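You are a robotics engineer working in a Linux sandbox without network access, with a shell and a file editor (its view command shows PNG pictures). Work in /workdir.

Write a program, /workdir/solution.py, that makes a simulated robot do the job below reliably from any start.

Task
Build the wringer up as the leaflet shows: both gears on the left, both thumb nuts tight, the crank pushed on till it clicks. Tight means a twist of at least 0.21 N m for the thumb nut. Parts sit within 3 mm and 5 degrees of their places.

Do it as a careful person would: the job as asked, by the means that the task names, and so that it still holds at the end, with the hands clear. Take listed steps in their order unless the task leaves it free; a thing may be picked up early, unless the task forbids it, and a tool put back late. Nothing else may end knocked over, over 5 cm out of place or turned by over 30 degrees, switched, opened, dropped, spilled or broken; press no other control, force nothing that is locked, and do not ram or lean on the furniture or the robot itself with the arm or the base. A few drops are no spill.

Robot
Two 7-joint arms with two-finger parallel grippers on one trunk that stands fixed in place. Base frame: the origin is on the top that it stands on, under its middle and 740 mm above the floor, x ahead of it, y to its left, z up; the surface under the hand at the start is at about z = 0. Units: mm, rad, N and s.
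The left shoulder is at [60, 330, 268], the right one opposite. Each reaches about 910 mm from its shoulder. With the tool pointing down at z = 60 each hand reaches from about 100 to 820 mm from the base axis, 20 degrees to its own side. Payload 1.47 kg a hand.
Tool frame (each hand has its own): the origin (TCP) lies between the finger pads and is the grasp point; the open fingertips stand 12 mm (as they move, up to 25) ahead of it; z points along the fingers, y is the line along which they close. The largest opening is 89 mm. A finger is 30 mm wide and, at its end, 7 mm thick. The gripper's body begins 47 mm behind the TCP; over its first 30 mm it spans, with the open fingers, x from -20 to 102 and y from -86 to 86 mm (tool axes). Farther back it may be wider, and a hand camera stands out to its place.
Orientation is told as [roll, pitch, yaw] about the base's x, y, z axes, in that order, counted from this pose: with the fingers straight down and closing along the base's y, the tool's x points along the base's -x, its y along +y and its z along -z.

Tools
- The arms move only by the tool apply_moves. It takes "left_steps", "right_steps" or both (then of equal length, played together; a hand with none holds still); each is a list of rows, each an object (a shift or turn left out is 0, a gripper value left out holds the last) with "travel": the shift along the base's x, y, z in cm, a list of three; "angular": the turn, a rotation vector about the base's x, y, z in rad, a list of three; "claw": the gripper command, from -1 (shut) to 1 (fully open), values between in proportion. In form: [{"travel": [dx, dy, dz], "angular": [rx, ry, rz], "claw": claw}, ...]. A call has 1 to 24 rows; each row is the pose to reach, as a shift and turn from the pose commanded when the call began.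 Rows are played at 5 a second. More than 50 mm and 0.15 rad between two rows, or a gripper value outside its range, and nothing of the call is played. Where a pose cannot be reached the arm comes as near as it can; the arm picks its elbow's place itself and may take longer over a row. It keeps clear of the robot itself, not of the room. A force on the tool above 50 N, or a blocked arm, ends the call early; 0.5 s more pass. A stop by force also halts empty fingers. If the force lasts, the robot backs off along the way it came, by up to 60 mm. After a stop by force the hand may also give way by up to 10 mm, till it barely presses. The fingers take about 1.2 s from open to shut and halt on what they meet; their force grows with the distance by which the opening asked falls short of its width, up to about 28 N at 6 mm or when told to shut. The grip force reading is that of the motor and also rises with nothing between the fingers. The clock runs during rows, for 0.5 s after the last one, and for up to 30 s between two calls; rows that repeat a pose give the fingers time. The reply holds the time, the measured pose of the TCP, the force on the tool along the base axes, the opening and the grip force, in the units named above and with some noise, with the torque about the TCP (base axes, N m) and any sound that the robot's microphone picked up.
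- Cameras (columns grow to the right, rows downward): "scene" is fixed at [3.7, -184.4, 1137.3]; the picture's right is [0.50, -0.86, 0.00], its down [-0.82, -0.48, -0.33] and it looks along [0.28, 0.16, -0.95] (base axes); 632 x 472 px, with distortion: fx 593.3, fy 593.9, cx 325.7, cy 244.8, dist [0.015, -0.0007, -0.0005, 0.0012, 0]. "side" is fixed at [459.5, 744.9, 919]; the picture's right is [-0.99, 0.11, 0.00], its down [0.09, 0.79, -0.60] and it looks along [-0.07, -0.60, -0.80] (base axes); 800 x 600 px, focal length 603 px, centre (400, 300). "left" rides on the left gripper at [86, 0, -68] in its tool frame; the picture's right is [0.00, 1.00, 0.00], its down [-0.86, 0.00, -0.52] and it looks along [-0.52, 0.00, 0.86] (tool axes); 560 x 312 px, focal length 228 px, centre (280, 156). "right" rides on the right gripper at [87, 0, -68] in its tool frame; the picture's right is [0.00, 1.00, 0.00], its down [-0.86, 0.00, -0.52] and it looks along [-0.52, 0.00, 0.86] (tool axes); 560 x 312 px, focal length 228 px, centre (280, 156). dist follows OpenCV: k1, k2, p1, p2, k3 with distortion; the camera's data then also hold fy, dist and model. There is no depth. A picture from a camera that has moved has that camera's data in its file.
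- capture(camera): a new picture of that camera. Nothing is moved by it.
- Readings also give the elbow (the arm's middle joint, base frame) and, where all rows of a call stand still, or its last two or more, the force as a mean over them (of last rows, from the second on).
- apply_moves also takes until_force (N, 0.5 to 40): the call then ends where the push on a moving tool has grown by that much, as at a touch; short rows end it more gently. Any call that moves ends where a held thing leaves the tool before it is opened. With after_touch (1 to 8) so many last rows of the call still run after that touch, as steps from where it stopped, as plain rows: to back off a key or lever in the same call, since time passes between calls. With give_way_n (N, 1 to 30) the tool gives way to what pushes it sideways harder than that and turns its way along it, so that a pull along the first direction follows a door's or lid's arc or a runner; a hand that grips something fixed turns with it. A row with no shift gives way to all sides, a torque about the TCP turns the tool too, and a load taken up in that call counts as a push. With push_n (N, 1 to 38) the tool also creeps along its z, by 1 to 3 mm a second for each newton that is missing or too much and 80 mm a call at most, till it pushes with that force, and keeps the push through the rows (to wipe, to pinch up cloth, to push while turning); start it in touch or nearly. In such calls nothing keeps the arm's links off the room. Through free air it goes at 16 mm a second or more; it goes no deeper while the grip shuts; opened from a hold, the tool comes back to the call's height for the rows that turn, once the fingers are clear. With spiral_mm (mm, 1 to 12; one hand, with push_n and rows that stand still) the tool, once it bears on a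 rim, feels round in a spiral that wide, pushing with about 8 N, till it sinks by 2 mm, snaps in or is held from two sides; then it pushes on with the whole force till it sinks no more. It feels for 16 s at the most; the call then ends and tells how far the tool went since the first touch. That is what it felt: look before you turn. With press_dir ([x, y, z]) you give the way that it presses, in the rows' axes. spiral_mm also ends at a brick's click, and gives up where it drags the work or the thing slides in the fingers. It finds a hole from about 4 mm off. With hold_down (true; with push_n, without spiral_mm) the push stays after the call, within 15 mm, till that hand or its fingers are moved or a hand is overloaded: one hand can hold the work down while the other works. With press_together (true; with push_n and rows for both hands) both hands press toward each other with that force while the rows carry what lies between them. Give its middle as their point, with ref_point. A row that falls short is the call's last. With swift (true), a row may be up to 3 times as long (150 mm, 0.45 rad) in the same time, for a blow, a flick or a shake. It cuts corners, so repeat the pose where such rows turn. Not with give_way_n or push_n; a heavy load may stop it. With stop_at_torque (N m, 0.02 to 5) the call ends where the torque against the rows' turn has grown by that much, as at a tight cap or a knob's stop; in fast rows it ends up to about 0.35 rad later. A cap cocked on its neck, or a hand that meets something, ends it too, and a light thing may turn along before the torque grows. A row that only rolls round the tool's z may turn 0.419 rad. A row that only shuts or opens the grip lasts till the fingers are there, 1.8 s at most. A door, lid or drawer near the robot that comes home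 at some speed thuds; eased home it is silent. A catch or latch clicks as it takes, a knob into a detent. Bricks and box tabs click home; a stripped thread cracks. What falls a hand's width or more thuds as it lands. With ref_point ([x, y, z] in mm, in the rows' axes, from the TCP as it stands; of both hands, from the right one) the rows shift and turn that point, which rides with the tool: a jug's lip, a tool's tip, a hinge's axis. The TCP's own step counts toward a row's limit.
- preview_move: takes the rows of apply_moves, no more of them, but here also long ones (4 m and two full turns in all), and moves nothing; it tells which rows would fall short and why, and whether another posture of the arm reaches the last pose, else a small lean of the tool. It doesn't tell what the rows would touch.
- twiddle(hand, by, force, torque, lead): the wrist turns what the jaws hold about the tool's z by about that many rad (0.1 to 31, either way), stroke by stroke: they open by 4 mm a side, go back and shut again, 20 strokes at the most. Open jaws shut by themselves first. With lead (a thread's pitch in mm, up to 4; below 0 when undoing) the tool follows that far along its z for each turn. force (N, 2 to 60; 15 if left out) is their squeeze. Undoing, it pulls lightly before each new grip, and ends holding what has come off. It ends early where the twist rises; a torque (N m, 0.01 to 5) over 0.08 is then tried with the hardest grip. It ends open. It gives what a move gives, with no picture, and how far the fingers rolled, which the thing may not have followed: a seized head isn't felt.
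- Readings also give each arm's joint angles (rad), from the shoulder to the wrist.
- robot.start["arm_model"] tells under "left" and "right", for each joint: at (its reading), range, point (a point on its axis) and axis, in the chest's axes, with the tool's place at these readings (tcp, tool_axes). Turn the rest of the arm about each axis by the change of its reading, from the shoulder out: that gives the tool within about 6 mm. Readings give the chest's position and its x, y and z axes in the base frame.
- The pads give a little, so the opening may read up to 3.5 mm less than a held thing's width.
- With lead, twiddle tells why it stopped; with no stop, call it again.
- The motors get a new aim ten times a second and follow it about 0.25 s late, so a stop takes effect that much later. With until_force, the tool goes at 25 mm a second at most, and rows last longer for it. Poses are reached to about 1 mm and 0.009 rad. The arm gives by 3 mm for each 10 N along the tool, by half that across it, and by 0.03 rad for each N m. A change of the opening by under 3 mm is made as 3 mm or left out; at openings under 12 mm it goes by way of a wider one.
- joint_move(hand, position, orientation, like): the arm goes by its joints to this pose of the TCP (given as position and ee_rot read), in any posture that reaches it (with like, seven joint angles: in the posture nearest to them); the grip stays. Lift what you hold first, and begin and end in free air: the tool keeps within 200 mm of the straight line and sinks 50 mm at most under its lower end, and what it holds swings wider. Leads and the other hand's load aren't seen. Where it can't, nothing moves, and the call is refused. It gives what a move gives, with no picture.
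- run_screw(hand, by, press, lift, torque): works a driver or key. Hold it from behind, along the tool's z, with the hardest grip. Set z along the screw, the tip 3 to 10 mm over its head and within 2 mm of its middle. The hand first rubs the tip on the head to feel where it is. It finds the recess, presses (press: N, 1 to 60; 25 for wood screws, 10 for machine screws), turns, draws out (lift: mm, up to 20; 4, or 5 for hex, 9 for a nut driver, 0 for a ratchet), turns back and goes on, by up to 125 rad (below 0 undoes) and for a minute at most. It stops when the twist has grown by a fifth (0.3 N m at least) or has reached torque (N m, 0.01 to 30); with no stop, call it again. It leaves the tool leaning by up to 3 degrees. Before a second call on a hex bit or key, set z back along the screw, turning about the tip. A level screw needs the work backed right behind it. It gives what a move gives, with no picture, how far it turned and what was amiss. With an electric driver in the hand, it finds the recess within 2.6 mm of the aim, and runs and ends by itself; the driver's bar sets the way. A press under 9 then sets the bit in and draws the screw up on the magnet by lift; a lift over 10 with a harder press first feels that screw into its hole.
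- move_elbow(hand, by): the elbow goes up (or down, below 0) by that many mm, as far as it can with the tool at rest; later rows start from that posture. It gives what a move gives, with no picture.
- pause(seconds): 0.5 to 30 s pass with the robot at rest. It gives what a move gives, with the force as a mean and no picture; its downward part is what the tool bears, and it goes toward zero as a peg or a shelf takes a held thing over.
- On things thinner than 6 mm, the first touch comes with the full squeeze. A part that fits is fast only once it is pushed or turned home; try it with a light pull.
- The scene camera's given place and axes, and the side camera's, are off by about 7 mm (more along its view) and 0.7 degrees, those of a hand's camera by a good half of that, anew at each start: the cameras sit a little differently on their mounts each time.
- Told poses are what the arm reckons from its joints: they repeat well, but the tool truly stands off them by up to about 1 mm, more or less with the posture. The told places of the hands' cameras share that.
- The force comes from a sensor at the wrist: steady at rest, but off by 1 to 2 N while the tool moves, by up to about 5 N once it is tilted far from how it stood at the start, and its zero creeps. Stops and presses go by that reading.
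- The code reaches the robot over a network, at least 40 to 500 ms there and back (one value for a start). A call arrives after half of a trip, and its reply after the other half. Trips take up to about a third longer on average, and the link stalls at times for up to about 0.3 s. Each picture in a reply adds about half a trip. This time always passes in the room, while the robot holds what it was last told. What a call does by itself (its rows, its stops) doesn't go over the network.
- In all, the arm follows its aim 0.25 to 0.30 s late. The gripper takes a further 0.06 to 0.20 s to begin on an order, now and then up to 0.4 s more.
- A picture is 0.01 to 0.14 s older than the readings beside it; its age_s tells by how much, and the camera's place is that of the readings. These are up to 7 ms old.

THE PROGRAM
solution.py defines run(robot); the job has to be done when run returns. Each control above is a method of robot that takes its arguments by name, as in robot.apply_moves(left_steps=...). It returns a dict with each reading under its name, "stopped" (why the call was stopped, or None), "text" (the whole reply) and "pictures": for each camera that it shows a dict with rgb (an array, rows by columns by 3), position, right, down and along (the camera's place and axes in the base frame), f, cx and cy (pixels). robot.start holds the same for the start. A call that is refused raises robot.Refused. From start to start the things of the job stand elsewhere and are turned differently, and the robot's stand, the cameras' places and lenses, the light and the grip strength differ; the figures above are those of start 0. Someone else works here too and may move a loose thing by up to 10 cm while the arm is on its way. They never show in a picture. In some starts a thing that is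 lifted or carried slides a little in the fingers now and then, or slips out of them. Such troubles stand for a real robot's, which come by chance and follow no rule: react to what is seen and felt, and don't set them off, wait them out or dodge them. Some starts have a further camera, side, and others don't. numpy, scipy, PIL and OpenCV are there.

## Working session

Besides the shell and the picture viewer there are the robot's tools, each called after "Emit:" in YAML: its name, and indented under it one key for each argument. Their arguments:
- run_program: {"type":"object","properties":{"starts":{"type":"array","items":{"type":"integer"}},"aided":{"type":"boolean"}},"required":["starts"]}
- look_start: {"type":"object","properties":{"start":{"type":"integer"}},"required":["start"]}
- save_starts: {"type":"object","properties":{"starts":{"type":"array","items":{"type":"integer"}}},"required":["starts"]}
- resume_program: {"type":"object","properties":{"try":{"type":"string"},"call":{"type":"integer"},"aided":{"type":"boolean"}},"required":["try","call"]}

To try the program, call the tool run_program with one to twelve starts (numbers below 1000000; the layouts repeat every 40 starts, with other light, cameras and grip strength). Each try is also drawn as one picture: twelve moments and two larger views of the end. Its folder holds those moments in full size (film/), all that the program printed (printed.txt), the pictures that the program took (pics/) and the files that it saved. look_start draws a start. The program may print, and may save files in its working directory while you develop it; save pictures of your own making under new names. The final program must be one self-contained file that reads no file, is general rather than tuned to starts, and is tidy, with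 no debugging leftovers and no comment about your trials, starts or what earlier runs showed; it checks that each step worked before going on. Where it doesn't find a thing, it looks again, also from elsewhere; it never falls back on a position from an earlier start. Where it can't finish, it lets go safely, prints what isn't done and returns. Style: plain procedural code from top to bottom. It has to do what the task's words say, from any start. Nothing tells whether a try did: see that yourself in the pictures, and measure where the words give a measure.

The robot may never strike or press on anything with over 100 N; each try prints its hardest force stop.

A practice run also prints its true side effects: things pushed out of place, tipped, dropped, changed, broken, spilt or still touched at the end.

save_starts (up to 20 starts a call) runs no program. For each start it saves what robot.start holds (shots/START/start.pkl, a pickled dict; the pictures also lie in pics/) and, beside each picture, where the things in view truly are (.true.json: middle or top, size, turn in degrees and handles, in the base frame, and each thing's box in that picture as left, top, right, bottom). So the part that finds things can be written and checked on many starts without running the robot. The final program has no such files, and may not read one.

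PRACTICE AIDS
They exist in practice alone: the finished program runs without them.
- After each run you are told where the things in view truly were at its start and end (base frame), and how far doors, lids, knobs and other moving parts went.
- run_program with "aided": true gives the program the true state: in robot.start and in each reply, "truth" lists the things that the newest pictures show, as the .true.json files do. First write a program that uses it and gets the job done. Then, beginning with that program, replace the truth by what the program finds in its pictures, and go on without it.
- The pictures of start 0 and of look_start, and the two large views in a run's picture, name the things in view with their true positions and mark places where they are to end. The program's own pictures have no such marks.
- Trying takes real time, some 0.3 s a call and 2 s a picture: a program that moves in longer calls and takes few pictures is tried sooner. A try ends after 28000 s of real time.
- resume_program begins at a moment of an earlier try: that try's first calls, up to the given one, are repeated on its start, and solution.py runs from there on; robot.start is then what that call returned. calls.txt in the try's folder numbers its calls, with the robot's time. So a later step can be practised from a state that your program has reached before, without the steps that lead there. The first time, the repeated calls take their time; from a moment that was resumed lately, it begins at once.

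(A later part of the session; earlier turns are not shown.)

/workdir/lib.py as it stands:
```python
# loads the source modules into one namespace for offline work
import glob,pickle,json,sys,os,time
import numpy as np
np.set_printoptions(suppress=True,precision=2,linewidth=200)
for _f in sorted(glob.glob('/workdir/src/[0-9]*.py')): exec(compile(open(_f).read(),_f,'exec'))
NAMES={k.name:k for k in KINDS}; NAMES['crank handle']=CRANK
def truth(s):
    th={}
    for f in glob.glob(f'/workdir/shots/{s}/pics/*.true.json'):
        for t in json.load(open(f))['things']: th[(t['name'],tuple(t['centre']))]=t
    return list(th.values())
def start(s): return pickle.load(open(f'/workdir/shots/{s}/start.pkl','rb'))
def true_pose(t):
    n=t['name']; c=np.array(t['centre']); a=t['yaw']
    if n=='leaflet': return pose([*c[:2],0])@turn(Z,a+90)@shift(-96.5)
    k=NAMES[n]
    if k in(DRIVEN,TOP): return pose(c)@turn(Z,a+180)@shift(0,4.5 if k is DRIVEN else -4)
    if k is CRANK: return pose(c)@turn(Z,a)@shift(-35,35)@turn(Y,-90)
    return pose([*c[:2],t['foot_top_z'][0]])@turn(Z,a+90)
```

```bash
cd /workdir; cat src/45_map.py src/50_hold.py
```

```text
# ---------------------------------------------------------------- the map of the table

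def new_part(kind, place=None):
    return Record(kind=kind, shape=kind.shape, pose=place, hand=None, sure=False, fitted=False, support=0)


def is_large(kind):
    return np.max(kind.shape.high - kind.shape.low) > 60


def heading_of(matrix):
    return np.degrees(np.arctan2(-matrix[0, 1], matrix[1, 1]))


def tall_things(without=None):
    return [thing for thing in obstacles(without) if thing.shape.high[2] > 45]


def map_cells(height):
    xs, ys = np.arange(0, 800, MAP_CELL), world.frame.pose[1, 3] + np.arange(-WORK_SPAN, WORK_SPAN, MAP_CELL)
    return np.stack(np.broadcast_arrays(xs[:, None], ys, float(height)), 2)


def overhead(views, height):
    """The mean of the views as seen from straight above, sharp at one height, without the known things."""
    points, total, weights = map_cells(height), 0, 1e-9
    for view in views:
        pixels, depth = project(view, points)
        pixels = pixels.astype(np.float32)
        weight = cv2.remap(open_ground(view, obstacles()).astype(np.float32), pixels, None, cv2.INTER_LINEAR)
        weight = (weight * (depth > 50) * (300 / np.maximum(depth, 100)) ** 2)[..., None]
        total = total + weight * cv2.remap(cv2.cvtColor(view.hsv, cv2.COLOR_HSV2RGB), pixels, None, cv2.INTER_LINEAR)
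        weights = weights + weight
    return Record(points=points, known=weights[..., 0] > 0.01, likeness={}, glare=0,
                  hsv=cv2.cvtColor(np.float32(total / weights), cv2.COLOR_RGB2HSV))


def table_top(views):
    """Which cells of the map lie on the table."""
    plan = overhead(views, 0)
    grey = cv2.erode(np.uint8(plan.known & (plan.hsv[..., 1] < 0.3)), np.ones((5, 5), np.uint8))
    outline = max(cv2.findContours(grey, cv2.RETR_EXTERNAL, cv2.CHAIN_APPROX_SIMPLE)[0], key=cv2.contourArea)
    return cv2.fillConvexPoly(0 * grey, cv2.convexHull(outline), 1) > 0


def leads(views, kind):
    """Places where the map shows a patch of a kind's colour and size, the likeliest first."""
    points = carry(rested(kind, kind.rests[0], kind.rack), hulls(kind.shape)[kind.shape.tint == kind.tint])
    extent, large = np.ptp(points, axis=(0, 1))[:2], is_large(kind)
    plan = overhead(views, points[..., 2].mean() if large else 10)
    bright = brightness(plan, kind.tint)
    if kind.tint in (WHITE, CREAM):
        bright = np.clip(bright - np.median(bright[plan.known]), -0.2, 1)
    bright, extent = np.float32(bright * plan.known * world.table), extent if large else np.minimum(extent, 20)
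    scores = []
    for angle in range(0, 180, 6 if large else 180):
        core, whole = (cv2.fillConvexPoly(np.zeros((121, 121), np.float32), np.int32(
            cv2.boxPoints(((60, 60), extent / MAP_CELL + rim, angle)).round()), 1) for rim in (0, 9))
        scores.append(cv2.filter2D(bright, -1, core / core.sum() - 0.7 * (whole - core) / (whole - core).sum()))
    scores, places = np.max(scores, 0), []
    while len(places) < 12 and scores.max() > 0.08:
        places.append(plan.points[np.unravel_index(scores.argmax(), scores.shape)])
        scores[np.linalg.norm(plan.points - places[-1], axis=2) < (40 if large else 26)] = 0
    return places


def showing(views, thing, most=4):
    """The nearest views in which a good part of the thing is in sight."""
    points = carry(thing.pose, balls(thing.shape)[:, :3])
    shares = [in_sight(view, points, tall_things(thing)).mean() for view in views]
    ranges = [apart(view.camera, thing.pose) / max(share, 0.01) for view, share in zip(views, shares)]
    return [views[index] for index in np.argsort(ranges)[:most] if shares[index] > 0.3]


def examine(views, part, reaches=(5, 3, 2), slide=6):
    """Fits a lying part to the views that show it."""
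    views, part.support = showing(views, part), 0
    if views:
        loose = part.kind is BOARD
        upright = pose(middle(part)) @ turn(Z, heading_of(part.pose))
        spread = leeway((slide, slide, 2 if loose else 0.4), (0.7, 2, 4) if loose else (0.5, 0.5, 10))
        result = fit(views, part, spread, reaches, upright, others=tall_things(part), view_spread=(0.6, 0.08))
        part.pose, part.support = result.pose, result.support


def identify(views, place, kinds):
    """The part, of one of these kinds and lying in any way, that suits the views best near a place."""
    guesses = []
    for view, kind in itertools.product(views, kinds):
        free, slide = open_ground(view, obstacles()), 38 if is_large(kind) else 22
        centre = pose(kind.shape.centre[kind.shape.tint == kind.tint].mean(0))
        for down, height in itertools.product(kind.rests, {kind.rack, 0}):
            angles = np.arange(0, max(kind.turns, 1) if down @ Z < -0.99 else 360, 10)
            score, found = detect(view, kind, free, place, rested(kind, down, height), angles, slide)
            guesses.append((score, new_part(kind, found)))
            if kind.turns == 360:
                about = pose((found @ centre)[:3, 3])
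                guesses.append((score, new_part(kind, about @ HALF_TURNS[1] @ invert(about) @ found)))
    parts = [part for _, part in sorted(guesses, key=lambda guess: -guess[0])[:6 * len(views)]]
    for part in parts:
        examine(views, part)
    return max(parts, key=lambda part: part.support + 0.04 * part.pose[2, 2])


def missing(kinds):
    return [part for part in world.parts if part.kind in kinds and not part.sure]


def claim(found):
    """Enters a sighting in the map, with the rack that it lies on."""
    for part in missing([found.kind])[:1]:
        part.pose, part.support, part.sure = found.pose, found.support, True
        if part.kind.turns == 180 and part.pose[1, 1] < 0:
            part.pose = part.pose @ HALF_TURNS[1]
        level = pose(part.pose[:3, 3]) @ turn(Z, heading_of(part.pose))
        if part.kind.rack and carry(part.pose, corners(part.shape))[:, 2].min() > 7:
            world.racks.append(Record(shape=CRADLE if part.kind in (DRIVEN, TOP) else RACK, pose=level))


def look_closely(place, kinds):
    """Looks at a place, from up to three sides, till it is clear what lies there; gives the views."""
    views = []
    for enough in (0.86, 0.74, 0.62):
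        more = view_from(plan_look(place, 280 if is_large(kinds[0]) else 200, 25, [view.camera for view in views]))
        if not more:
            break
        views += more
        found = identify(views, place, kinds)
        if found.support > enough:
            claim(found)
        if not 0.25 + 0.1 * len(views) < found.support <= enough:
            break
    return views


def follow_leads(views):
    fresh = []
    for kinds in FAMILIES:
        if views and missing(kinds):
            for place in leads(views, kinds[0])[:len(missing(kinds)) + 2]:
                if missing(kinds) and room(place[None], 0, [part for part in world.parts if part.sure]) > 4:
                    fresh += look_closely(place, kinds)
    return fresh


def survey(centre, scatter):
    """Views of the whole table from high above."""
    views = []
    for hand in HANDS:
        side = np.sign(world.arms[hand].shoulder[1])
        for x, y in ((190, 560), (470, 500), (470, 170), (200, 130)):
            target = np.array([x, centre + side * y, 0]) + world.dice.uniform(-1, 1, 3) * [scatter, scatter, 0]
            views += view_from(sorted(aims(hand, target, ((450, 85), (520, 70))), key=effort))
        park(hand)
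    return views


def calibrate(views):
    """Looks at the frame from very different sides, to learn how the cameras sit on the hands."""
    for hand in HANDS:
        plans = aims(hand, middle(world.frame), ((290, 55), (300, 85), (380, 45), (480, 35)))
        chosen = sorted(plans, key=effort)[:1]
        while len(chosen) < min(5, len(plans)):
            chosen.append(max(plans, key=lambda plan: min(
                np.linalg.norm(difference(plan.path[0], other.path[0])[1]) for other in chosen) - 0.5 * plan.cost))
        views += [view for plan in chosen for view in view_from([plan])]
        park(hand)
    result = fit(views, world.frame, leeway((5, 5, 0.6), (0.05, 0.05, 2)), (6, 4, 3, 2, 2), others=[world.leaflet],
                 view_spread=(0.5, 0.08), mount_spread=((3, 3, 6), 0.4))
    world.frame.pose, world.mounts = result.pose, result.mounts
    for view in views:
        view.camera = view.told @ world.mounts[view.hand]


def map_table():
    """Finds the frame, the leaflet and the parts. What lies beyond them is kept clear of, unseen."""
    world.unknown = [Record(shape=solid([box(220, 1200, -1500, 1500, 0, 270, DARK)]), pose=np.eye(4))]
    for hand in HANDS:
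        park(hand)
    views = []
    for scatter in (0, 80, 120):
        views += survey(0, scatter)
        frame = search_upright(views, FRAME, np.arange(150, 650, 10), np.arange(-600, 600, 10))
        x, y = frame.pose[:2, 3]
        leaflet = search_upright(views, LEAFLET, x + np.arange(100, 500, 10), y + np.arange(-300, 300, 10))
        if min(frame.support, leaflet.support) > 0.4:
            break
    else:
        raise Setback("the frame and its leaflet were not found")
    world.frame = Record(shape=FRAME.shape, pose=frame.pose)
    world.leaflet = Record(shape=LEAFLET_STAND, pose=shift(*leaflet.pose[:2, 3]) @ turn(Z, heading_of(leaflet.pose)))
    world.unknown = [Record(shape=solid([box(220, 1200, side * WORK_SPAN, side * 2000, 0, 270, DARK)]), pose=shift(y=y))
                     for side in BOTH]
    world.fixtures += [world.frame, world.leaflet]
    calibrate(views)
    world.table = table_top(views)
    world.unknown = [zone for zone, rim in zip(world.unknown, (-8, 8)) if world.table[:, rim].any()]
    world.parts = [new_part(kind) for kind in KINDS for _ in range(kind.count)]
    follow_leads(follow_leads(views))


def find_again(part):
    """Looks for a part where it was last known to be, and then all over the table."""
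    for scatter in (None, 40, 80, 120):
        if scatter:
            views = survey(np.clip(world.frame.pose[1, 3], -200, 200), scatter)
        else:
            views = [] if part.pose is None else view_from(plan_look(middle(part) * [1, 1, 0], 360, 110, []))
        follow_leads(views)
        if part.sure:
            return
    raise Setback(f"the {part.kind.name} was not found")


# ---------------------------------------------------------------- taking and putting down

# The tool's lean in degrees, how far the fingertips' lower corner then stands behind what they pinch, and a price.
LEANS = ((0, 15.5, 0), (20, 8.6, 0), (35, 3.4, 0), (50, -1.7, 0), (65, -6.9, 0),
         (12, 22, 1.5), (27, 15, 1.5), (42, 6, 1.5))


def way_down(tool):
    """The poses by which the tool comes down to a grasp."""
    way = unit(Z - tool[:3, 2])
    return [pose(way / way[2] * height + 15 * Z) @ tool for height in (70, 25, 0)] + [tool]


def leaning(plan):
    return 0.04 * np.degrees(np.arccos(min(-plan.path[-1][2, 2], 1)))


def reaches(hand, hold, part, lies):
    """The plans that bring the open hand round a part, for each of the poses in which it might lie."""
    things, plans = obstacles(part) + world.racks + world.unknown, []
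    for lie in lies:
        for spare, gap, price in ((16, 5, 0), (11, 1.5, 1), (8, 0, 3)):
            path, rows = way_down(lie @ hold.pose), hand_balls(hold.width + spare)
            if hand_fits(path, rows, things, gap):
                plan = posture(hand, path, rows, things, gap)
                if plan:
                    plans.append(Record(**vars(plan) | {"cost": plan.cost + price + leaning(plan) / 2}, hold=hold,
                                        opening=hold.width + spare, lie=lie))
                    break
    return plans


def fittings(hand, hold, step):
    """The plans that bring a part, so held, to its place in the wringer."""
    plans = []
    for twin in step.kind.twins:
        path = [tool_at(step, twin, invert(hold.pose), stop) for stop in step.stops]
        plan = posture(hand, path, hand_balls(hold.width + 7), obstacles() + world.unknown, 0,
                       spare=1.2 if step.kind is NUT else 0)
        if plan:
            plans.append(Record(**vars(plan) | {"cost": plan.cost + leaning(plan)}, twin=twin))
    return plans


def tool_at(step, twin, grip, stop):
    """Where the tool is when the part in it is so many mm short of its release."""
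    return world.frame.pose @ pose(step.way * stop) @ step.release @ twin @ invert(grip)


def best_pair(firsts, seconds):
    """The cost of the two plans that go best together, and those plans; or None."""
    pairs = [(first.cost + second.cost + 0.25 * np.abs(first.track[0] - second.track[0]).max(), first, second)
             for first in firsts for second in seconds]
    return min(pairs, key=lambda pair: pair[0], default=None)


def plan_transfer(part, lie, offers):
    """The best way to take a part that lies so and to fit it with the same grip, or None."""
    if lie[:3, :3] @ part.kind.ready @ -Z < 0.96:
        return None
    lies = [lie @ twin for twin in part.kind.twins]
    pairs = [best_pair(reaches(hand, hold, part, lies), plans) for hand, hold, plans in offers]
    return min(filter(None, pairs), key=lambda pair: pair[0], default=None)


def is_handy(pair, offers):
    """Whether such a way is not much more awkward than the fitting itself has to be."""
    return pair is not None and pair[0] < min(plan.cost for *_, plans in offers for plan in plans) + 7


def go_in(plan):
    """Moves to the start of a plan whose path leads in among things, and notes the way out."""
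    go(plan)
    world.way_out[plan.hand] = plan.path


def come_out(hand):
    """Leaves by the way that the hand came in."""
    path, world.way_out[hand] = world.way_out[hand], None
    if path:
        way = unit(path[0][:3, 3] - path[-1][:3, 3])
        left = (path[0][:3, 3] - tool_of(hand)[:3, 3]) @ way
        if left > 30:
            glide(hand, pose(18 * unit(path[-2][:3, 3] - path[-1][:3, 3])) @ world.commanded[hand], 8, guard=25)
        if left > 3:
            glide(hand, pose(way * ((path[0][:3, 3] - tool_of(hand)[:3, 3]) @ way)) @ world.commanded[hand], 14)


def come_down(part, plan):
    """Brings the open fingers round a part, looking twice on the way; gives the tool pose that was aimed at."""
    hand, expected = plan.hand, part.pose
    examine(snap(hand), part, (8, 5, 3, 2))
    if part.support > 0.45 and apart(part.pose, expected) < 8:
        plan.lie, expected = part.pose @ invert(expected) @ plan.lie, part.pose
        path = way_down(plan.lie @ plan.hold.pose)
        if glide(hand, path[1], 10, guard=7):
            examine(snap(hand), part, (4, 3, 2))
            if part.support > 0.3 and apart(part.pose, expected) < 4:
                part.pose = expected
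                if all(glide(hand, stop, 10, guard=7) for stop in path[2:]):
                    return path[-1]
                if apart(tool_of(hand), path[-1]) < 3:
                    glide(hand, shift(z=0.7) @ tool_of(hand))
                    return path[-1]
    part.pose = expected
    if "out of reach" in world.reading["text"]:
        world.misses.append(plan)
        raise Setback(f"the {hand} hand does not reach the {part.kind.name}")
    part.sure = False
    raise Setback(f"the {part.kind.name} does not lie as it was seen")


def shut_on(part, hand, width):
    """Shuts a hand on a part of this width; tells whether it is held."""
    set_opening(hand, 0)
    if not width - 4.5 < opening_of(hand) < width + 3:
        return False
    world.load[hand], part.hand, part.width = part, hand, opening_of(hand)
    return True


def pick_up(part, plan):
    hand = plan.hand
    set_opening(hand, plan.opening)
    go_in(plan)
    tool = come_down(part, plan)
    if not shut_on(part, hand, plan.hold.width):
        part.sure = False
        world.misses.append(plan)
        set_opening(hand, plan.opening)
        raise Setback(f"the {part.kind.name} was not caught")
    part.taken = part.grip = shift(z=(tool - tool_of(hand))[:3, 3] @ tool[:3, 2]) @ invert(plan.hold.pose)
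    part.home = plan
    come_out(hand)


def put_down(part, plan):
    hand = part.hand
    go_in(plan)
    path = way_down(plan.lie @ invert(part.grip))
    if glide(hand, path[2], 10, guard=6):
        glide(hand, shift(z=-3) @ path[-1], 3, guard=3)
    if not world.reading["stopped"] and apart(tool_of(hand), path[-1]) > 6:
        world.misses.append(plan)
        raise Setback(f"the {hand} hand does not reach down with the {part.kind.name}")
    let_go(part, sure=False)
    set_opening(hand, plan.opening)
    come_out(hand)
    look_closely(middle(part), [part.kind])


def loose_holds(kind, lie, resting):
    """Ways to take a part that lies so, only to put it down resting so, the most upright first."""
    lying = Record(shape=kind.shape, pose=lie)
    for (lean, behind, price), way, twin, (centre, closing, width) in itertools.product(
            LEANS, BOTH, kind.twins[:6] if kind.turns == 0 else [np.eye(4)], kind.pinches):
        centre, closing = carry(lie @ twin, np.array(centre)), (lie @ twin)[:3, :3] @ closing
        if abs(closing[2]) < (0.6 if is_large(kind) else 0.3) and (lean or way > 0):
            level, angle = unit(closing * [1, 1, 0]), np.radians(lean)
            back = np.cross(level, Z) * way
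            corner = centre * [1, 1, 0] + back * behind + Z * max(centre[2] - 10, 2)
            tips = corner - 15.5 * (np.cos(angle) * back - np.sin(angle) * Z)
            for side in BOTH:
                tool = grasp(tips, side * level, -np.cos(angle) * Z - np.sin(angle) * back, width).pose
                if (hand_fits([tool], hand_balls(width + 11), [lying], -0.5)
                        and hand_fits([resting @ invert(lie) @ tool], hand_balls(width + 8), [], 0)):
                    yield Record(pose=invert(lie) @ tool, width=width,
                                 price=price + np.linalg.norm(centre - middle(lying)) / 40)


def free_lies(part, resting):
    """Poses on the open table, near the part and the frame, for a part that rests so."""
    inner = cv2.erode(np.uint8(world.table), np.ones((41, 41), np.uint8), borderValue=0) > 0
    spots = map_cells(0)[::14, ::14][inner[::14, ::14]]
    things, rows = obstacles(part) + world.racks + world.unknown, balls(part.shape)
    spots = spots[(room(spots + 30 * Z, 0, things, 45) > 0) & (spots[:, 0] > 150) & (from_columns(spots) > 190)]
    order = np.linalg.norm(spots - middle(part), axis=1) + np.linalg.norm(spots - middle(world.frame), axis=1)
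    for spot, angle in itertools.product(spots[np.argsort(order)[:40]], range(0, 360, 45)):
        lie = pose(spot) @ turn(Z, angle) @ resting
        if room(carry(shift(z=0.6) @ lie, rows[:, :3]), rows[:, 3], things, 25).min() > 0:
            yield lie


def takes(part, holds, lie):
    """Plans to take a part that lies so, by these holds and either hand."""
    return (plan for hold in holds for hand in HANDS for plan in reaches(hand, hold, part, [lie]))


def plan_put(part, resting, serves):
    """The plans to take a part by the easiest hold and to put it down, resting so, where that serves; or None."""
    picks = sorted(takes(part, loose_holds(part.kind, part.pose, resting), part.pose),
                   key=lambda pick: pick.cost + pick.hold.price)[:12]
    lies, useless = list(free_lies(part, resting)) if picks else [], set()
    for pick, index in itertools.product(picks, range(len(lies))):
        puts = [] if index in useless else reaches(pick.hand, pick.hold, part, [lies[index]])
        if puts and puts[0].cost < pick.cost + 8:
            if serves(lies[index]):
                return pick, puts[0]
            useless.add(index)
    return None


def plan_relay(part, offers):
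    """The plans to put a part down ready for fitting, or else so that it can be turned so next; or None."""
    kind, lying, ready = part.kind, -part.pose[2, :3], rested(part.kind, part.kind.ready)
    resting = rested(kind, lying) if lying @ kind.ready > 0.8 else ready
    plans = plan_put(part, resting,
                     lambda lie: is_handy(plan_transfer(part, lie @ invert(resting) @ ready, offers), offers))
    for down in sorted(kind.rests, key=lambda down: -down @ lying):
        onward = [] if plans or down @ kind.ready > 0.8 else list(loose_holds(kind, rested(kind, down), ready))
        if onward:
            plans = plan_put(part, rested(kind, down), lambda lie: any(takes(part, onward, lie)))
    return plans


def relay(part, offers):
    """Moves or turns a part that is not handy to fit from where it lies; tells whether there was a way."""
    plans = plan_relay(part, offers)
    if plans:
        pick_up(part, plans[0])
        put_down(part, plans[1])
    return plans is not None
```

```bash
cd /workdir; cat dev.py lg.sh rp.py hist.py
```

```text
# ======== development only
import pickle, time, traceback, base64, zlib, io, sys
RESUME = None
_log = open('log.txt', 'w'); _shots = []; _n = [0]
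np.set_printoptions(suppress=True, precision=1, linewidth=200)
def say(*a):
    _log.write(f"[{_n[0]} {world.reading['time']:.0f}] " + ' '.join(str(x) for x in a) + '\n'); _log.flush()
def rv(m): return np.r_[m[:3, 3], np.degrees(Rotation.from_matrix(m[:3, :3]).as_rotvec())]
class Spy:
    def __init__(s, r): s.r, s.start, s.Refused = r, r.start, r.Refused
    def __getattr__(s, name):
        def call(**k):
            try: r = getattr(s.r, name)(**k)
            except s.r.Refused as e:
                say('REFUSED', name, k.get('hand'), str(e)[:300])
                if name == 'joint_move':
                    h = k['hand']; g = pose(k['position'], Rotation.from_euler('xyz', k['orientation']).as_matrix() @ FINGERS_DOWN); tr, sp = difference(tool_of(h), g)
                    say('   from', joints_of(h).round(2).tolist(), 'to', np.round(k['like'], 2).tolist(), 'other', joints_of(OTHER[h]).round(2).tolist(), rv(g))
                    try: say('   preview', s.r.preview_move(**{h + '_steps': [{'travel': (tr / 10).tolist(), 'angular': sp.tolist()}]})['text'][:600].replace('\n', ' / ')); _n[0] += 1
                    except s.r.Refused as e2: say('   preview refused', str(e2)[:200])
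                raise
            _n[0] += 1
            if name == 'capture':
                h = k['camera']; _shots.append((_n[0], h, {**r['pictures'][h], 'rgb': cv2.imencode('.png', r['pictures'][h]['rgb'])[1]}, {a: b for a, b in world.reading.items() if a not in ('pictures', 'text')}, r.get('truth')))
            else:
                extra = [l for l in r['text'].split('\n') if not l.startswith(('time:', 'left_', 'right_', 'chest', 'left joints allow', 'right joints allow'))]
                if r['stopped'] or extra:
                    h = k.get('hand') or ('left' if 'left_steps' in k else 'right')
                    say('  ', name, h, r[h + '_position'], r[h + '_ft_force'], r[h + '_gripper_width'], '|', ' / '.join(extra)[:400] or r['stopped'])
            return r
        return call
class _P(pickle.Pickler):
    def persistent_id(s, o):
        for i, k in enumerate(KINDS + [FRAME]):
            if o is k: return ('k', i)
            if o is k.shape: return ('s', i)
class _U(pickle.Unpickler):
    def persistent_load(s, p): k = (KINDS + [FRAME])[p[1]]; return k if p[0] == 'k' else k.shape
def _state():
    f = io.BytesIO(); _P(f).dump({k: v for k, v in vars(world).items() if k not in ('robot', 'reading')}); return zlib.compress(f.getvalue())
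def _restore(b): vars(world).update(_U(io.BytesIO(zlib.decompress(b))).load())
_marks = []
def _err(p):
    c = [t for s in _shots[-2:] if s[0] >= _n[0] - 1 for t in s[4] or [] if t['name'].startswith(p.kind.name)]
    if not c: return ''
    m = middle(p); t = min(c, key=lambda t: np.linalg.norm(t['centre'] - m))
    return f"ERR {m - t['centre']} yaw {t['yaw']} tilt {t.get('tilt')}"
def _wrap(name, after, before=None):
    f = globals()[name]
    def g(*a, **k):
        t = time.process_time(); m = before(*a, **k) if before else None
        if name in ('measure_grip', 'inspect', 'pick_up', 'look_closely', 'find_again'): _marks.append((name, _n[0], _state()))
        r = f(*a, **k); x = after(r, m, *a, **k)
        if x is not None: say(name, x, f'cpu {time.process_time() - t:.1f}')
        return r
    globals()[name] = g
def _step_start(step):
    say('=====', step.name); open(f'ck_{STEPS.index(step):02d}_{_n[0]}.bin', 'wb').write(_state())
_wrap('do_step', lambda r, m, s: 'ok', _step_start)
_wrap('identify', lambda r, m, v, p, k: f'{len(v)} views at {p[:2]}: {r.kind.name} {r.support:.2f} {middle(r)} up {r.pose[2, :3]}')
_wrap('calibrate', lambda r, m, v: f"{rv(world.frame.pose)} {rv(world.mounts['left'])} {rv(world.mounts['right'])}")
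_wrap('pick_up', lambda r, m, p, plan: f'{p.kind.name} {plan.hand} sup {p.support:.2f} moved {(p.pose - m)[:3, 3]} width {p.width} cost {plan.cost:.1f} lean {np.degrees(np.arccos(-plan.path[0][2, 2])):.0f}', lambda p, plan: p.pose)
_wrap('put_down', lambda r, m, p, plan: f'{p.kind.name} at {plan.path[-1][:3, 3]}')
_wrap('measure_grip', lambda r, m, p, h: f'{len(h)} sup {p.support:.2f} change {rv(invert(m) @ p.grip)} at {rv(invert(world.frame.pose) @ p.pose)} {_err(p)}', lambda p, h: p.grip)
_wrap('post_watcher', lambda r, m, p, plan: f'{r} cam {(outlook(r[0]).camera[:3, 3] - middle(p)).round()}')
_wrap('inspect', lambda r, m, p, s, h: f'{rv(invert(p.pose) @ p.seen)} sup {p.support:.2f} {_err(p)}')
_wrap('insert', lambda r, m, p, s, *a: f'at {rv(invert(world.frame.pose) @ tool_of(p.hand) @ p.grip)} F {world.reading[p.hand + "_ft_force"]}')
_wrap('plan_relay', lambda r, m, *a: r is not None)
_wrap('route', lambda r, m, *a: 'none' if r is None else None)
_wrap('examine', lambda r, m, v, p, *a: f'{p.support:.2f} {(p.pose - m)[:3, 3]}' if a and a[0] == (4, 3, 2) else None, lambda v, p, *a: p.pose)
_wrap('find_again', lambda r, m, p: p.kind.name)
_print = print
def print(*a): say('PRINT', *a); _print(*a)
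_run = run
def run(robot):
    global wake_up, map_table
    t = time.time(); world.reading = robot.start
    if RESUME:
        def wake_up(r):
            _restore(base64.b64decode(RESUME[2])); world.robot = r; _n[0] = RESUME[1]; del STEPS[:RESUME[0]]
            world.reading = r.pause(seconds=0.5); world.commanded = {h: tool_of(h) for h in HANDS}
            for p in world.parts: p.shape = p.kind.shape
            for a in world.arms.values(): a.limits[:, 4] = -WRIST_ROLL, WRIST_ROLL
            world.parking = {h: plan_parking(h) for h in HANDS}
        def map_table(): pass
    try: _run(Spy(robot))
    except BaseException: say(traceback.format_exc()); _print(traceback.format_exc()[-600:])
    say('END real', round(time.time() - t), 'cpu', round(time.process_time()))
    pickle.dump((_shots, _marks), open('shots.pkl', 'wb'))
def _retighten(r, m, hand):
    if r:
        x = act("twiddle", hand=hand, by=2.0, lead=1.25, torque=0.3)
    return f'{r}'
_wrap('tighten', _retighten)
def _tilts(tag):
    snap(*HANDS)
    th = {(t['name'], tuple(t['centre'])): t for s in _shots[-2:] for t in s[4] or []}
    f = np.round(world.frame.pose[:3, 3], -1)
    say('TILTS', tag, [(n.split()[-2 if 'roller' in n or 'crank' in n else -1][:6], (np.array(c) - f).astype(int).tolist(), t.get('tilt')) for (n, c), t in sorted(th.items()) if n.startswith(('pressure', 'driven', 'top roller', 'crank'))])
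_wrap('push_on', lambda r, m, *a: _tilts('after') or 'ok', lambda *a: _tilts('before'))
def _final():
    for k in range(2):
        target = carry(world.frame.pose, np.array([0, (110, -110)[k], 148.]))
        h = HANDS[k]; plans = [p for reach in (150, 190) for dip in (5, 15, 30) for roll in (0, 180) for hd in (0, 15, -15) if (p := aim(h, camera_pose(target, reach, (-90, 90)[k] + hd, dip, roll)))]
        view_from(plans); _tilts('end ' + h); park(h)
_retire = retire
def retire(hand):
    _retire(hand)
    if hand == 'right' and all(p.fitted for p in world.parts) and world.parts: _final()
#!/bin/bash
# lg.sh run [from-pattern] [width]
sed -n "/${2:-=====}/,\$p" /workdir/runs/$1/log.txt | sed -e 's/ cpu [0-9.]*$//' -e 's/  */ /g' -e 's/\[ /[/g' -e 's/: the force on the tool changed by as much as was asked.*/ GUARD/' -e 's/stopped in row \([0-9]*\) ([a-z]* hand)/row \1/' -e 's/measure_grip/mg/' -e 's/apply_moves/am/' | grep -v 'do_step ok' | cut -c1-${3:-200}
# offline replay of a dev run
from lib import *
import zlib,io,__main__
class _U(pickle.Unpickler):
    def persistent_load(s, p): k = (KINDS + [FRAME])[p[1]]; return k if p[0] == 'k' else k.shape
def rv(m): return np.r_[m[:3, 3], np.degrees(Rotation.from_matrix(m[:3, :3]).as_rotvec())]
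def restore(b): vars(world).update(_U(io.BytesIO(zlib.decompress(b))).load())
def load(run):
    shots,marks=pickle.load(open(f'/workdir/runs/{run}/shots.pkl','rb'))
    return shots,marks
def pic(sh): return {**sh[2],'rgb':cv2.imdecode(sh[2]['rgb'],1)}
def view_of(sh):
    world.reading=sh[3]; v=make_view(sh[1],pic(sh)); v.rgb=pic(sh)['rgb']; v.truth=sh[4]; v.n=sh[0]; return v
def at(shots,marks,name,n):
    "restore the last mark of that name at or before call n; give the first group of views after it"
    m=[m for m in marks if m[0]==name and m[1]<=n][-1]; restore(m[2])
    g=[s for s in shots if s[0]>m[1]]; vs=[g[0]]+[s for s in g[1:2] if s[0]==g[0][0]+1]
    return [view_of(s) for s in vs]
def overlay(v,things,k=3,others=(),box=None,dots=True):
    im=cv2.resize(v.rgb[...,::-1],None,fx=k,fy=k,interpolation=cv2.INTER_CUBIC); allp=[]
    for i,t in enumerate(things):
        e=visible_edges(v,t,[o for o in (*things,*others) if o is not t])
        if i==0: allp=e.pixels
        if dots:
          for p,c in zip(e.pixels,e.contour):
            cv2.circle(im,tuple(np.round((p+.5)*k*4-2).astype(int)),4,[(255,0,255) if c else (255,255,0),(0,255,255)][min(i,1)],-1,shift=2)
    if box and len(allp):
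        c=(allp.min(0)+allp.max(0))/2*k; x0=int(np.clip(c[0]-box[0]/2,0,im.shape[1]-box[0])); y0=int(np.clip(c[1]-box[1]/2,0,im.shape[0]-box[1])); im=im[y0:y0+box[1],x0:x0+box[0]]
    elif box: im=cv2.resize(im,box)
    return im
def mosaic(ims,cols,name='v/a.png',k=1):
    ims=[cv2.resize(i,None,fx=k,fy=k,interpolation=cv2.INTER_AREA if k<1 else cv2.INTER_CUBIC) if k!=1 else i for i in ims]
    while len(ims)%cols: ims.append(0*ims[0])
    cv2.imwrite(name,np.vstack([np.hstack(ims[i:i+cols]) for i in range(0,len(ims),cols)]))
def held(): return next(p for p in world.load.values() if p)
def tr(v,name): return [(t['centre'],t['yaw'],t.get('tilt')) for t in v.truth or [] if t['name']==name]
from rp import *
for run in sys.argv[1:]:
    shots,marks=load(run); restore(marks[-1][2]); f=np.round(world.frame.pose[:3,3],-1); last={}; print(run)
    for sh in shots:
        for t in sh[4] or []:
            c=np.array(t['centre'])-f
            if abs(c[0])<6 and abs(c[1])<125 and 70<c[2]<152.5 and t['name'] in('pressure block','pressure spring','top roller','driven roller','bearing fork'):
                key=t['name'].split()[0 if 'roller' in t['name'] else 1]+('L' if c[1]>50 else 'R' if c[1]<-50 else '')
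                v=(*[int(x) for x in c],t.get('tilt') if 'roller' not in t['name'] else '')
                if last.get(key,[(0,None)])[-1][1]!=v: last.setdefault(key,[]).append((sh[0],v))
    for k,v in last.items(): print('  ',k,' '.join(f"{n}:{a[0]},{a[1]},{a[2]}/{a[3]}" for n,a in v))
```

```bash
cd /workdir; ./lg.sh 015_start8 "===== crank" 260
```

```text
[711 1632] ===== crank
[711 1632] plan_relay True
[720 1648] examine 0.76 [0.1 0.3 -0.1]
[725 1657] pick_up crank left sup 0.76 moved [-0.8 0.5 -0.9] width 23.5 cost 1.6 lean 20
[726 1657] joint_move left [653.4, 135.3, 190.0] [-0.5, -1.4, 1.8] 0.0 | heard: thud / stopped (left hand): the held thing left the tool; the commanded pose is now the measured one
[726 1661] PRINT crank: the crank left the left hand
[726 1661] ===== crank
[736 1678] identify 1 views at [485. 210.7]: crank 0.77 [526.2 186.3 11.9] up [-1. 0. 0.]
[739 1682] identify 2 views at [485. 210.7]: crank 0.85 [526.4 186.8 11.9] up [-1. 0. -0.]
[739 1682] find_again crank
[739 1682] plan_relay True
[747 1699] examine 0.70 [-0.3 -0.2 -0.2]
[752 1707] pick_up crank left sup 0.70 moved [-1.4 0.2 -0.8] width 23.5 cost 0.6 lean 20
[766 1740] identify 1 views at [490.4 196.3]: crank 0.65 [490.3 196.5 35. ] up [0. -1. -0.]
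[769 1746] identify 2 views at [490.4 196.3]: crank 0.66 [490.5 196.2 34.8] up [0. -1. -0.]
[774 1757] identify 3 views at [490.4 196.3]: crank 0.69 [490.6 196.4 34.8] up [0. -1. -0.]
[774 1757] put_down crank at [525.5 176.9 57.5]
[781 1769] examine 0.79 [1.2 -0.3 -0.3]
[786 1777] pick_up crank right sup 0.79 moved [-0.3 0.2 -0.4] width 23.9 cost 1.1 lean 29
[787 1777] joint_move right [334.5, 142.6, 212.0] [-0.9, 0.5, 0.6] 0.0 | heard: thud, thud / stopped (right hand): the held thing left the tool; the commanded pose is now the measured one
[787 1780] PRINT crank: the crank left the right hand
[787 1780] ===== crank
[795 1794] identify 1 views at [590. 163.2]: crank 0.81 [587.4 164.7 35. ] up [0. -1. -0.]
[798 1801] identify 2 views at [590. 163.2]: crank 0.83 [587.6 164.3 34.8] up [0. -1. -0.]
[798 1801] find_again crank
[798 1801] plan_relay True
[805 1815] examine 0.79 [0.4 -0.1 0.2]
[810 1824] pick_up crank left sup 0.79 moved [-0.2 0. -0.2] width 23.5 cost 0.1 lean 0
[814 1832] am left [490.4, -49.9, 26.9] [-0.1, -0.9, 1.4] 23.5 | row 7 GUARD
[821 1847] identify 1 views at [490.3 -84.3]: crank 0.72 [489.4 -83.9 35.1] up [0. -1. 0.]
[826 1860] identify 2 views at [490.3 -84.3]: crank 0.80 [489.4 -83.5 34.9] up [0. -1. -0.]
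[826 1860] put_down crank at [490. -49.9 27.3]
[833 1871] examine 0.77 [-0.6 -1.4 -0.4]
[838 1880] pick_up crank right sup 0.77 moved [-0.3 -1.1 -0.4] width 23.9 cost 0.9 lean 29
[842 1890] post_watcher ['left', 'right'] cam [-150. -79. 340.]
[845 1892] mg 2 sup 0.64 change [-0.2 0.1 -1.2 1.3 0.1 -0.6] at [-0.2 -192.8 85.8 1.1 0. -0.6] ERR [-0.7 -0.3 -1.8] yaw 87.0 tilt 93
[850 1898] mg 2 sup 0.59 change [0.2 -0.3 0.5 0.1 -0.3 0.2] at [0.2 -150.1 88.3 0.3 -0.3 0.3] ERR [0.4 -0.1 -0.9] yaw 86.0 tilt 92
[852 1902] insert at [0. -130.9 87.9 -0.1 0.1 0.3] F [-1.0, 0.6, -3.2]
[855 1904] TILTS before [('crank', [0, -166, 54], 90), ('driven', [0, -2, 88], 90), ('block', [0, -109, 141], 4), ('block', [0, 111, 141], 5), ('spring', [-2, 111, 150], 5), ('spring', [-1, -109, 151], 4), ('top', [0, 5, 124], 90)]
[856 1904] am right [341.3, -403.7, 100.5] [-2.3, -21.9, -3.6] 23.5 | heard: snap
[859 1910] mg 2 sup 0.47 change [0.2 -3. -2.6 -0.1 -0.1 0.3] at [1.7 -124. 85.6 -1.4 -0.4 -0.2] ERR [0.7 -0.1 -2.5] yaw -150.0 tilt 90
[861 1912] am right [336.2, -401.6, 98.6] [-1.7, -0.1, -0.6] 23.5 | row 7 GUARD
[865 1918] TILTS after [('crank', [-2, -162, 54], 90), ('driven', [0, -5, 88], 90), ('block', [0, -111, 141], 0), ('block', [0, 109, 141], 0), ('spring', [-1, 110, 150], 0), ('spring', [0, -110, 150], 0), ('top', [0, 3, 124], 90)]
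[865 1918] push_on ok
[878 1940] PRINT crank: the crank is not in its place
[878 1940] ===== crank
[878 1940] plan_relay False
[878 1940] PRINT crank: no way was found to bring the crank to its place
[878 1940] ===== crank
[886 1955] identify 1 views at [325. -384.3]: crank 0.41 [340.3 -350.4 35. ] up [-0. -1. -0.]
[889 1961] identify 2 views at [325. -384.3]: crank 0.30 [314.1 -343.7 12. ] up [1. 0. 0.]
[892 1966] identify 1 views at [365. -384.3]: crank 0.51 [332.1 -360.3 35. ] up [-0. -1. -0.]
[895 1971] identify 2 views at [365. -384.3]: crank 0.31 [331.7 -350.5 35.1] up [0. -1. -0.]
[898 1976] identify 1 views at [345. -349.3]: crank 0.40 [307.7 -373.3 12. ] up [-1. 0. 0.]
[901 1982] identify 2 views at [345. -349.3]: crank 0.28 [307.6 -373.4 12. ] up [-1. 0. 0.]
[931 2033] identify 1 views at [302.5 -394.3]: crank 0.42 [354.9 -344. 12. ] up [1. -0. 0.]
[934 2039] identify 2 views at [302.5 -394.3]: crank 0.31 [303.5 -343.9 35. ] up [0. -1. -0.]
[937 2045] identify 1 views at [340. -376.8]: crank 0.55 [304.5 -346.5 12. ] up [-1. 0. 0.]
[940 2051] identify 2 views at [340. -376.8]: crank 0.31 [303. -347.5 12. ] up [-1. -0. 0.]
[943 2055] identify 1 views at [337.5 -416.8]: crank 0.28 [376.5 -371.1 12. ] up [-1. 0. 0.]
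[973 2105] identify 1 views at [305. -389.3]: crank 0.45 [339.9 -346.1 12. ] up [-1. 0. 0.]
[976 2112] identify 2 views at [305. -389.3]: crank 0.34 [301.3 -344.4 35. ] up [0. -1. -0.]
[979 2117] identify 1 views at [345. -389.3]: crank 0.46 [340.1 -361. 35. ] up [-0. -1. 0.]
[982 2122] identify 2 views at [345. -389.3]: crank 0.42 [298. -409.5 12.5] up [1. -0. -0.]
[985 2129] identify 1 views at [325. -354.3]: crank 0.54 [365.1 -359.9 35. ] up [-0. -1. 0.]
[988 2135] identify 2 views at [325. -354.3]: crank 0.30 [273.7 -381. 12. ] up [-1. 0. -0.]
[1017 2183] identify 1 views at [302.5 -384.3]: crank 0.51 [397.8 -343. 12. ] up [1. 0. -0.]
[1020 2189] identify 2 views at [302.5 -384.3]: crank 0.32 [301.6 -345.6 34.9] up [-0. -1. 0.]
[1023 2194] identify 1 views at [342.5 -384.3]: crank 0.59 [311.9 -345.9 35. ] up [0. -1. -0.]
[1026 2199] identify 2 views at [342.5 -384.3]: crank 0.33 [314.6 -348. 35. ] up [-0. -1. -0.]
[1029 2204] identify 1 views at [327.5 -421.8]: crank 0.38 [341.5 -340.7 12. ] up [1. 0. -0.]
[1032 2209] identify 2 views at [327.5 -421.8]: crank 0.25 [331.5 -348.3 12. ] up [1. 0. 0.]
[1032 2209] PRINT crank: the crank was not found
[1032 2209] ===== crank
[1038 2219] identify 1 views at [302.5 -384.3]: crank 0.49 [345.4 -343.3 12. ] up [-1. 0. 0.]
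[1041 2225] identify 2 views at [302.5 -384.3]: crank 0.34 [307.3 -356.3 35.1] up [0. -1. 0.]
[1044 2229] identify 1 views at [342.5 -384.3]: crank 0.53 [306.8 -344.3 12. ] up [-1. 0. -0.]
[1047 2235] identify 2 views at [342.5 -384.3]: crank 0.35 [304.8 -345.6 12. ] up [-1. 0. 0.]
[1053 2249] identify 1 views at [322.5 -349.3]: crank 0.16 [321.4 -411.5 12. ] up [-1. 0. 0.]
[1084 2301] identify 1 views at [332.5 -386.8]: crank 0.43 [342.7 -349. 35. ] up [-0. -1. 0.]
[1087 2307] identify 2 views at [332.5 -386.8]: crank 0.39 [298.4 -408.9 12.5] up [1. -0. -0.]
[1091 2314] identify 1 views at [292.5 -391.8]: crank 0.49 [361.9 -347.7 12. ] up [1. 0. 0.]
[1094 2321] identify 2 views at [292.5 -391.8]: crank 0.30 [305.6 -343. 35. ] up [-0. -1. 0.]
[1097 2326] identify 1 views at [335. -426.8]: crank 0.19 [327.9 -356.1 12. ] up [-1. -0. -0.]
[1154 2421] identify 1 views at [310. -381.8]: crank 0.45 [342.2 -346.8 12. ] up [-1. -0. 0.]
[1157 2427] identify 2 views at [310. -381.8]: crank 0.26 [346.5 -343.9 12. ] up [-1. -0. -0.]
[1160 2433] identify 1 views at [352.5 -389.3]: crank 0.50 [318.4 -353.7 35. ] up [-0. -1. 0.]
[1163 2438] identify 2 views at [352.5 -389.3]: crank 0.39 [317.9 -351.7 35. ] up [-0. -1. -0.]
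[1167 2445] identify 1 views at [325. -419.3]: crank 0.41 [324.7 -375.5 35. ] up [0. -1. 0.]
[1171 2453] identify 2 views at [325. -419.3]: crank 0.29 [321. -370.3 35. ] up [0. -1. -0.]
[1171 2453] PRINT crank: the crank was not found
[1171 2453] ===== crank
[1177 2464] identify 1 views at [302.5 -384.3]: crank 0.55 [345.2 -343.6 12. ] up [-1. 0. 0.]
[1180 2470] identify 2 views at [302.5 -384.3]: crank 0.32 [301.3 -345.8 35. ] up [0. -1. 0.]
[1183 2475] identify 1 views at [342.5 -384.3]: crank 0.47 [305.6 -344.5 12. ] up [-1. 0. 0.]
[1186 2481] identify 2 views at [342.5 -384.3]: crank 0.33 [355.9 -344.1 12.1] up [1. 0. 0.]
[1189 2486] identify 1 views at [322.5 -419.3]: crank 0.29 [336.5 -342.9 12. ] up [-1. 0. 0.]
[1218 2537] identify 1 views at [337.5 -381.8]: crank 0.41 [344. -349.8 35. ] up [0. -1. 0.]
[1221 2542] identify 2 views at [337.5 -381.8]: crank 0.42 [298.2 -410.2 12.5] up [1. -0. -0.]
[1225 2550] identify 1 views at [300. -396.8]: crank 0.45 [345. -355.1 35. ] up [-0. -1. -0.]
[1228 2556] identify 2 views at [300. -396.8]: crank 0.31 [311.4 -353.6 35.1] up [-0. -1. -0.]
[1231 2562] identify 1 views at [332.5 -421.8]: crank 0.30 [334.6 -344.8 12. ] up [-1. -0. -0.]
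[1260 2609] identify 1 views at [310. -401.8]: crank 0.53 [339.1 -357.3 35. ] up [-0. -1. -0.]
[1263 2615] identify 2 views at [310. -401.8]: crank 0.36 [337.7 -360.9 34.9] up [-0. -1. 0.]
[1266 2620] identify 1 views at [355. -361.8]: crank 0.42 [310.8 -342.1 12. ] up [-1. -0. 0.]
[1269 2626] identify 2 views at [355. -361.8]: crank 0.29 [319.8 -348.4 35. ] up [-0. -1. -0.]
[1272 2632] identify 1 views at [355. -404.3]: crank 0.44 [316.3 -356.9 35. ] up [0. -1. 0.]
[1275 2638] identify 2 views at [355. -404.3]: crank 0.30 [316.7 -355.7 35. ] up [-0. -1. 0.]
[1305 2690] identify 1 views at [347.5 -399.3]: crank 0.47 [354.3 -353.7 35. ] up [0. -1. -0.]
[1309 2698] identify 2 views at [347.5 -399.3]: crank 0.32 [298.9 -409.5 12.6] up [1. -0. -0.]
[1313 2706] identify 1 views at [312.5 -361.8]: crank 0.47 [319.6 -355.9 35. ] up [-0. -1. -0.]
[1316 2711] identify 2 views at [312.5 -361.8]: crank 0.41 [326.2 -343.3 35. ] up [0. -1. -0.]
[1319 2717] identify 1 views at [352.5 -359.3]: crank 0.40 [318.6 -348.5 12. ] up [-1. 0. 0.]
[1323 2725] identify 2 views at [352.5 -359.3]: crank 0.28 [303.7 -352.4 12.1] up [1. 0. -0.]
[1323 2725] PRINT crank: the crank was not found
[1323 2725] ===== crank
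[1329 2737] identify 1 views at [305. -384.3]: crank 0.54 [344.4 -344.4 12. ] up [-1. 0. 0.]
[1332 2743] identify 2 views at [305. -384.3]: crank 0.35 [306.6 -356.4 35. ] up [0. -1. 0.]
[1335 2749] identify 1 views at [345. -384.3]: crank 0.41 [348.3 -357.2 12. ] up [1. -0. 0.]
[1338 2754] identify 2 views at [345. -384.3]: crank 0.35 [296.3 -412.2 12.4] up [1. -0. -0.]
[1341 2760] identify 1 views at [330. -346.8]: crank 0.18 [315.8 -372. 12. ] up [-1. -0. -0.]
[1370 2812] identify 1 views at [337.5 -376.8]: crank 0.47 [343.6 -349.7 35. ] up [-0. -1. 0.]
[1373 2818] identify 2 views at [337.5 -376.8]: crank 0.37 [294.5 -369. 12. ] up [-1. 0. -0.]
[1377 2826] identify 1 views at [302.5 -399.3]: crank 0.44 [343.1 -353. 35. ] up [-0. -1. 0.]
[1380 2832] identify 2 views at [302.5 -399.3]: crank 0.35 [312.1 -353.8 35.1] up [-0. -1. 0.]
[1409 2885] identify 1 views at [340. -376.8]: crank 0.41 [349.3 -346.4 12. ] up [1. -0. -0.]
[1412 2890] identify 2 views at [340. -376.8]: crank 0.39 [293.4 -368.5 12. ] up [-1. 0. -0.]
[1442 2941] identify 1 views at [335. -381.8]: crank 0.44 [346.6 -349.4 35. ] up [0. -1. 0.]
[1445 2947] identify 2 views at [335. -381.8]: crank 0.43 [297. -410.6 12.5] up [1. -0. -0.]
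[1449 2955] identify 1 views at [300. -361.8]: crank 0.49 [345.2 -381. 35. ] up [-0. -1. -0.]
[1452 2961] identify 2 views at [300. -361.8]: crank 0.38 [326.9 -344.3 35. ] up [0. -1. -0.]
[1452 2961] PRINT crank: the crank was not found
[1452 2961] ===== crank
[1458 2971] identify 1 views at [342.5 -404.3]: crank 0.40 [320.1 -379.3 35. ] up [-0. -1. -0.]
[1462 2979] identify 2 views at [342.5 -404.3]: crank 0.27 [320.9 -377.5 35.1] up [-0. -1. 0.]
[1517 3074] identify 1 views at [305. -389.3]: crank 0.44 [339.6 -347.3 12. ] up [-1. 0. 0.]
[1520 3080] identify 2 views at [305. -389.3]: crank 0.32 [301.8 -345.2 35. ] up [0. -1. -0.]
[1523 3086] identify 1 views at [345. -389.3]: crank 0.41 [302.2 -353.8 12. ] up [-1. -0. 0.]
[1526 3092] identify 2 views at [345. -389.3]: crank 0.39 [302.7 -351.1 12. ] up [1. 0. -0.]
[1530 3100] identify 1 views at [325. -424.3]: crank 0.26 [347.5 -352.3 12. ] up [-1. -0. -0.]
[1559 3152] identify 1 views at [305. -384.3]: crank 0.52 [393.6 -341.8 12. ] up [1. 0. -0.]
[1562 3158] identify 2 views at [305. -384.3]: crank 0.33 [300.7 -346.4 35. ] up [0. -1. -0.]
[1565 3164] identify 1 views at [345. -384.3]: crank 0.43 [339.3 -360.8 35. ] up [-0. -1. 0.]
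[1568 3169] identify 2 views at [345. -384.3]: crank 0.37 [296.2 -411.1 12.4] up [1. -0. -0.]
[1568 3169] route none
[1568 3169] route none
[1574 3188] identify 1 views at [325. -349.3]: crank 0.16 [359.8 -377.1 35. ] up [-0. -1. -0.]
[1574 3188] PRINT crank: the crank was not found
[1574 3188] ===== crank
[1581 3201] identify 1 views at [312.5 -381.8]: crank 0.47 [345.3 -352.5 35. ] up [-0. -1. -0.]
[1581 3201] route none
[1581 3201] route none
[1581 3201] route none
[1581 3201] route none
[1581 3201] route none
[1581 3201] route none
[1581 3201] route none
[1581 3201] route none
[1581 3201] route none
[1581 3201] route none
[1581 3201] route none
[1581 3201] route none
[1581 3201] route none
[1581 3201] route none
[1581 3201] route none
[1581 3201] route none
[1581 3201] route none
[1581 3201] route none
[1581 3201] route none
[1581 3201] route none
[1581 3201] route none
[1581 3201] route none
[1581 3201] route none
[1581 3201] route none
[1581 3201] route none
[1581 3201] route none
[1581 3201] route none
[1581 3201] route none
[1581 3201] route none
[1581 3201] route none
[1581 3201] route none
[1581 3201] route none
[1581 3201] route none
[1581 3201] route none
[1581 3201] route none
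[1581 3201] route none
[1581 3201] route none
[1581 3201] route none
[1581 3201] route none
[1581 3201] route none
[1585 3236] identify 1 views at [352.5 -381.8]: crank 0.37 [361.2 -360.3 35. ] up [0. -1. -0.]
[1585 3236] route none
[1589 3247] identify 2 views at [352.5 -381.8]: crank 0.38 [360.5 -362.9 35. ] up [0. -1. -0.]
[1589 3247] route none
[1589 3247] route none
[1589 3247] route none
[1589 3247] route none
[1589 3247] route none
[1589 3247] route none
[1589 3247] route none
[1589 3247] route none
[1589 3247] route none
[1593 3258] identify 1 views at [332.5 -416.8]: crank 0.38 [342. -341.3 12. ] up [1. 0. -0.]
[1593 3258] route none
[1593 3258] route none
[1593 3258] route none
[1593 3258] route none
[1593 3258] route none
[1593 3258] route none
[1593 3258] route none
[1593 3258] route none
[1593 3258] route none
[1597 3270] identify 2 views at [332.5 -416.8]: crank 0.29 [294.7 -405.1 12. ] up [1. 0. 0.]
[1597 3270] route none
[1597 3270] route none
[1629 3331] identify 1 views at [317.5 -394.3]: crank 0.45 [353.5 -343.2 12. ] up [1. -0. 0.]
[1633 3339] identify 2 views at [317.5 -394.3]: crank 0.33 [297.6 -364.3 12. ] up [-1. 0. -0.]
[1636 3345] identify 1 views at [347.5 -366.8]: crank 0.45 [305.8 -346.6 12. ] up [-1. 0. 0.]
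[1639 3351] identify 2 views at [347.5 -366.8]: crank 0.35 [321.2 -348.4 34.9] up [0. -1. 0.]
[1642 3356] identify 1 views at [357.5 -406.8]: crank 0.44 [320.3 -361. 35. ] up [0. -1. 0.]
[1645 3361] identify 2 views at [357.5 -406.8]: crank 0.43 [325. -327.9 12. ] up [1. -0. -0.]
[1674 3414] identify 1 views at [335. -381.8]: crank 0.40 [351.3 -352.9 35. ] up [0. -1. 0.]
[1677 3419] identify 2 views at [335. -381.8]: crank 0.38 [297.6 -410.2 12.5] up [1. -0. -0.]
[1681 3427] identify 1 views at [372.5 -366.8]: crank 0.37 [330.7 -363.8 12. ] up [1. 0. 0.]
[1685 3434] identify 2 views at [372.5 -366.8]: crank 0.27 [299.3 -355.3 12. ] up [1. -0. 0.]
[1688 3440] identify 1 views at [340. -421.8]: crank 0.30 [333.3 -337.1 12. ] up [1. -0. -0.]
[1717 3491] identify 1 views at [320. -399.3]: crank 0.44 [364.2 -354.7 35. ] up [0. -1. -0.]
[1721 3498] identify 2 views at [320. -399.3]: crank 0.33 [297.2 -362. 12. ] up [-1. 0. -0.]
[1724 3504] identify 1 views at [350. -369.3]: crank 0.46 [303.1 -348.2 12. ] up [-1. -0. 0.]
[1728 3511] identify 2 views at [350. -369.3]: crank 0.32 [301. -350. 12.] up [-1. -0. 0.]
[1731 3517] identify 1 views at [310. -359.3]: crank 0.39 [344.7 -355.7 35. ] up [0. -1. -0.]
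[1734 3523] identify 2 views at [310. -359.3]: crank 0.35 [314.7 -334.6 12. ] up [-1. 0. 0.]
[1734 3523] PRINT crank: the crank was not found
[1734 3523] PRINT Giving up: the crank could not be fitted. Not done: crank.
[1736 3528] END real 3049
```

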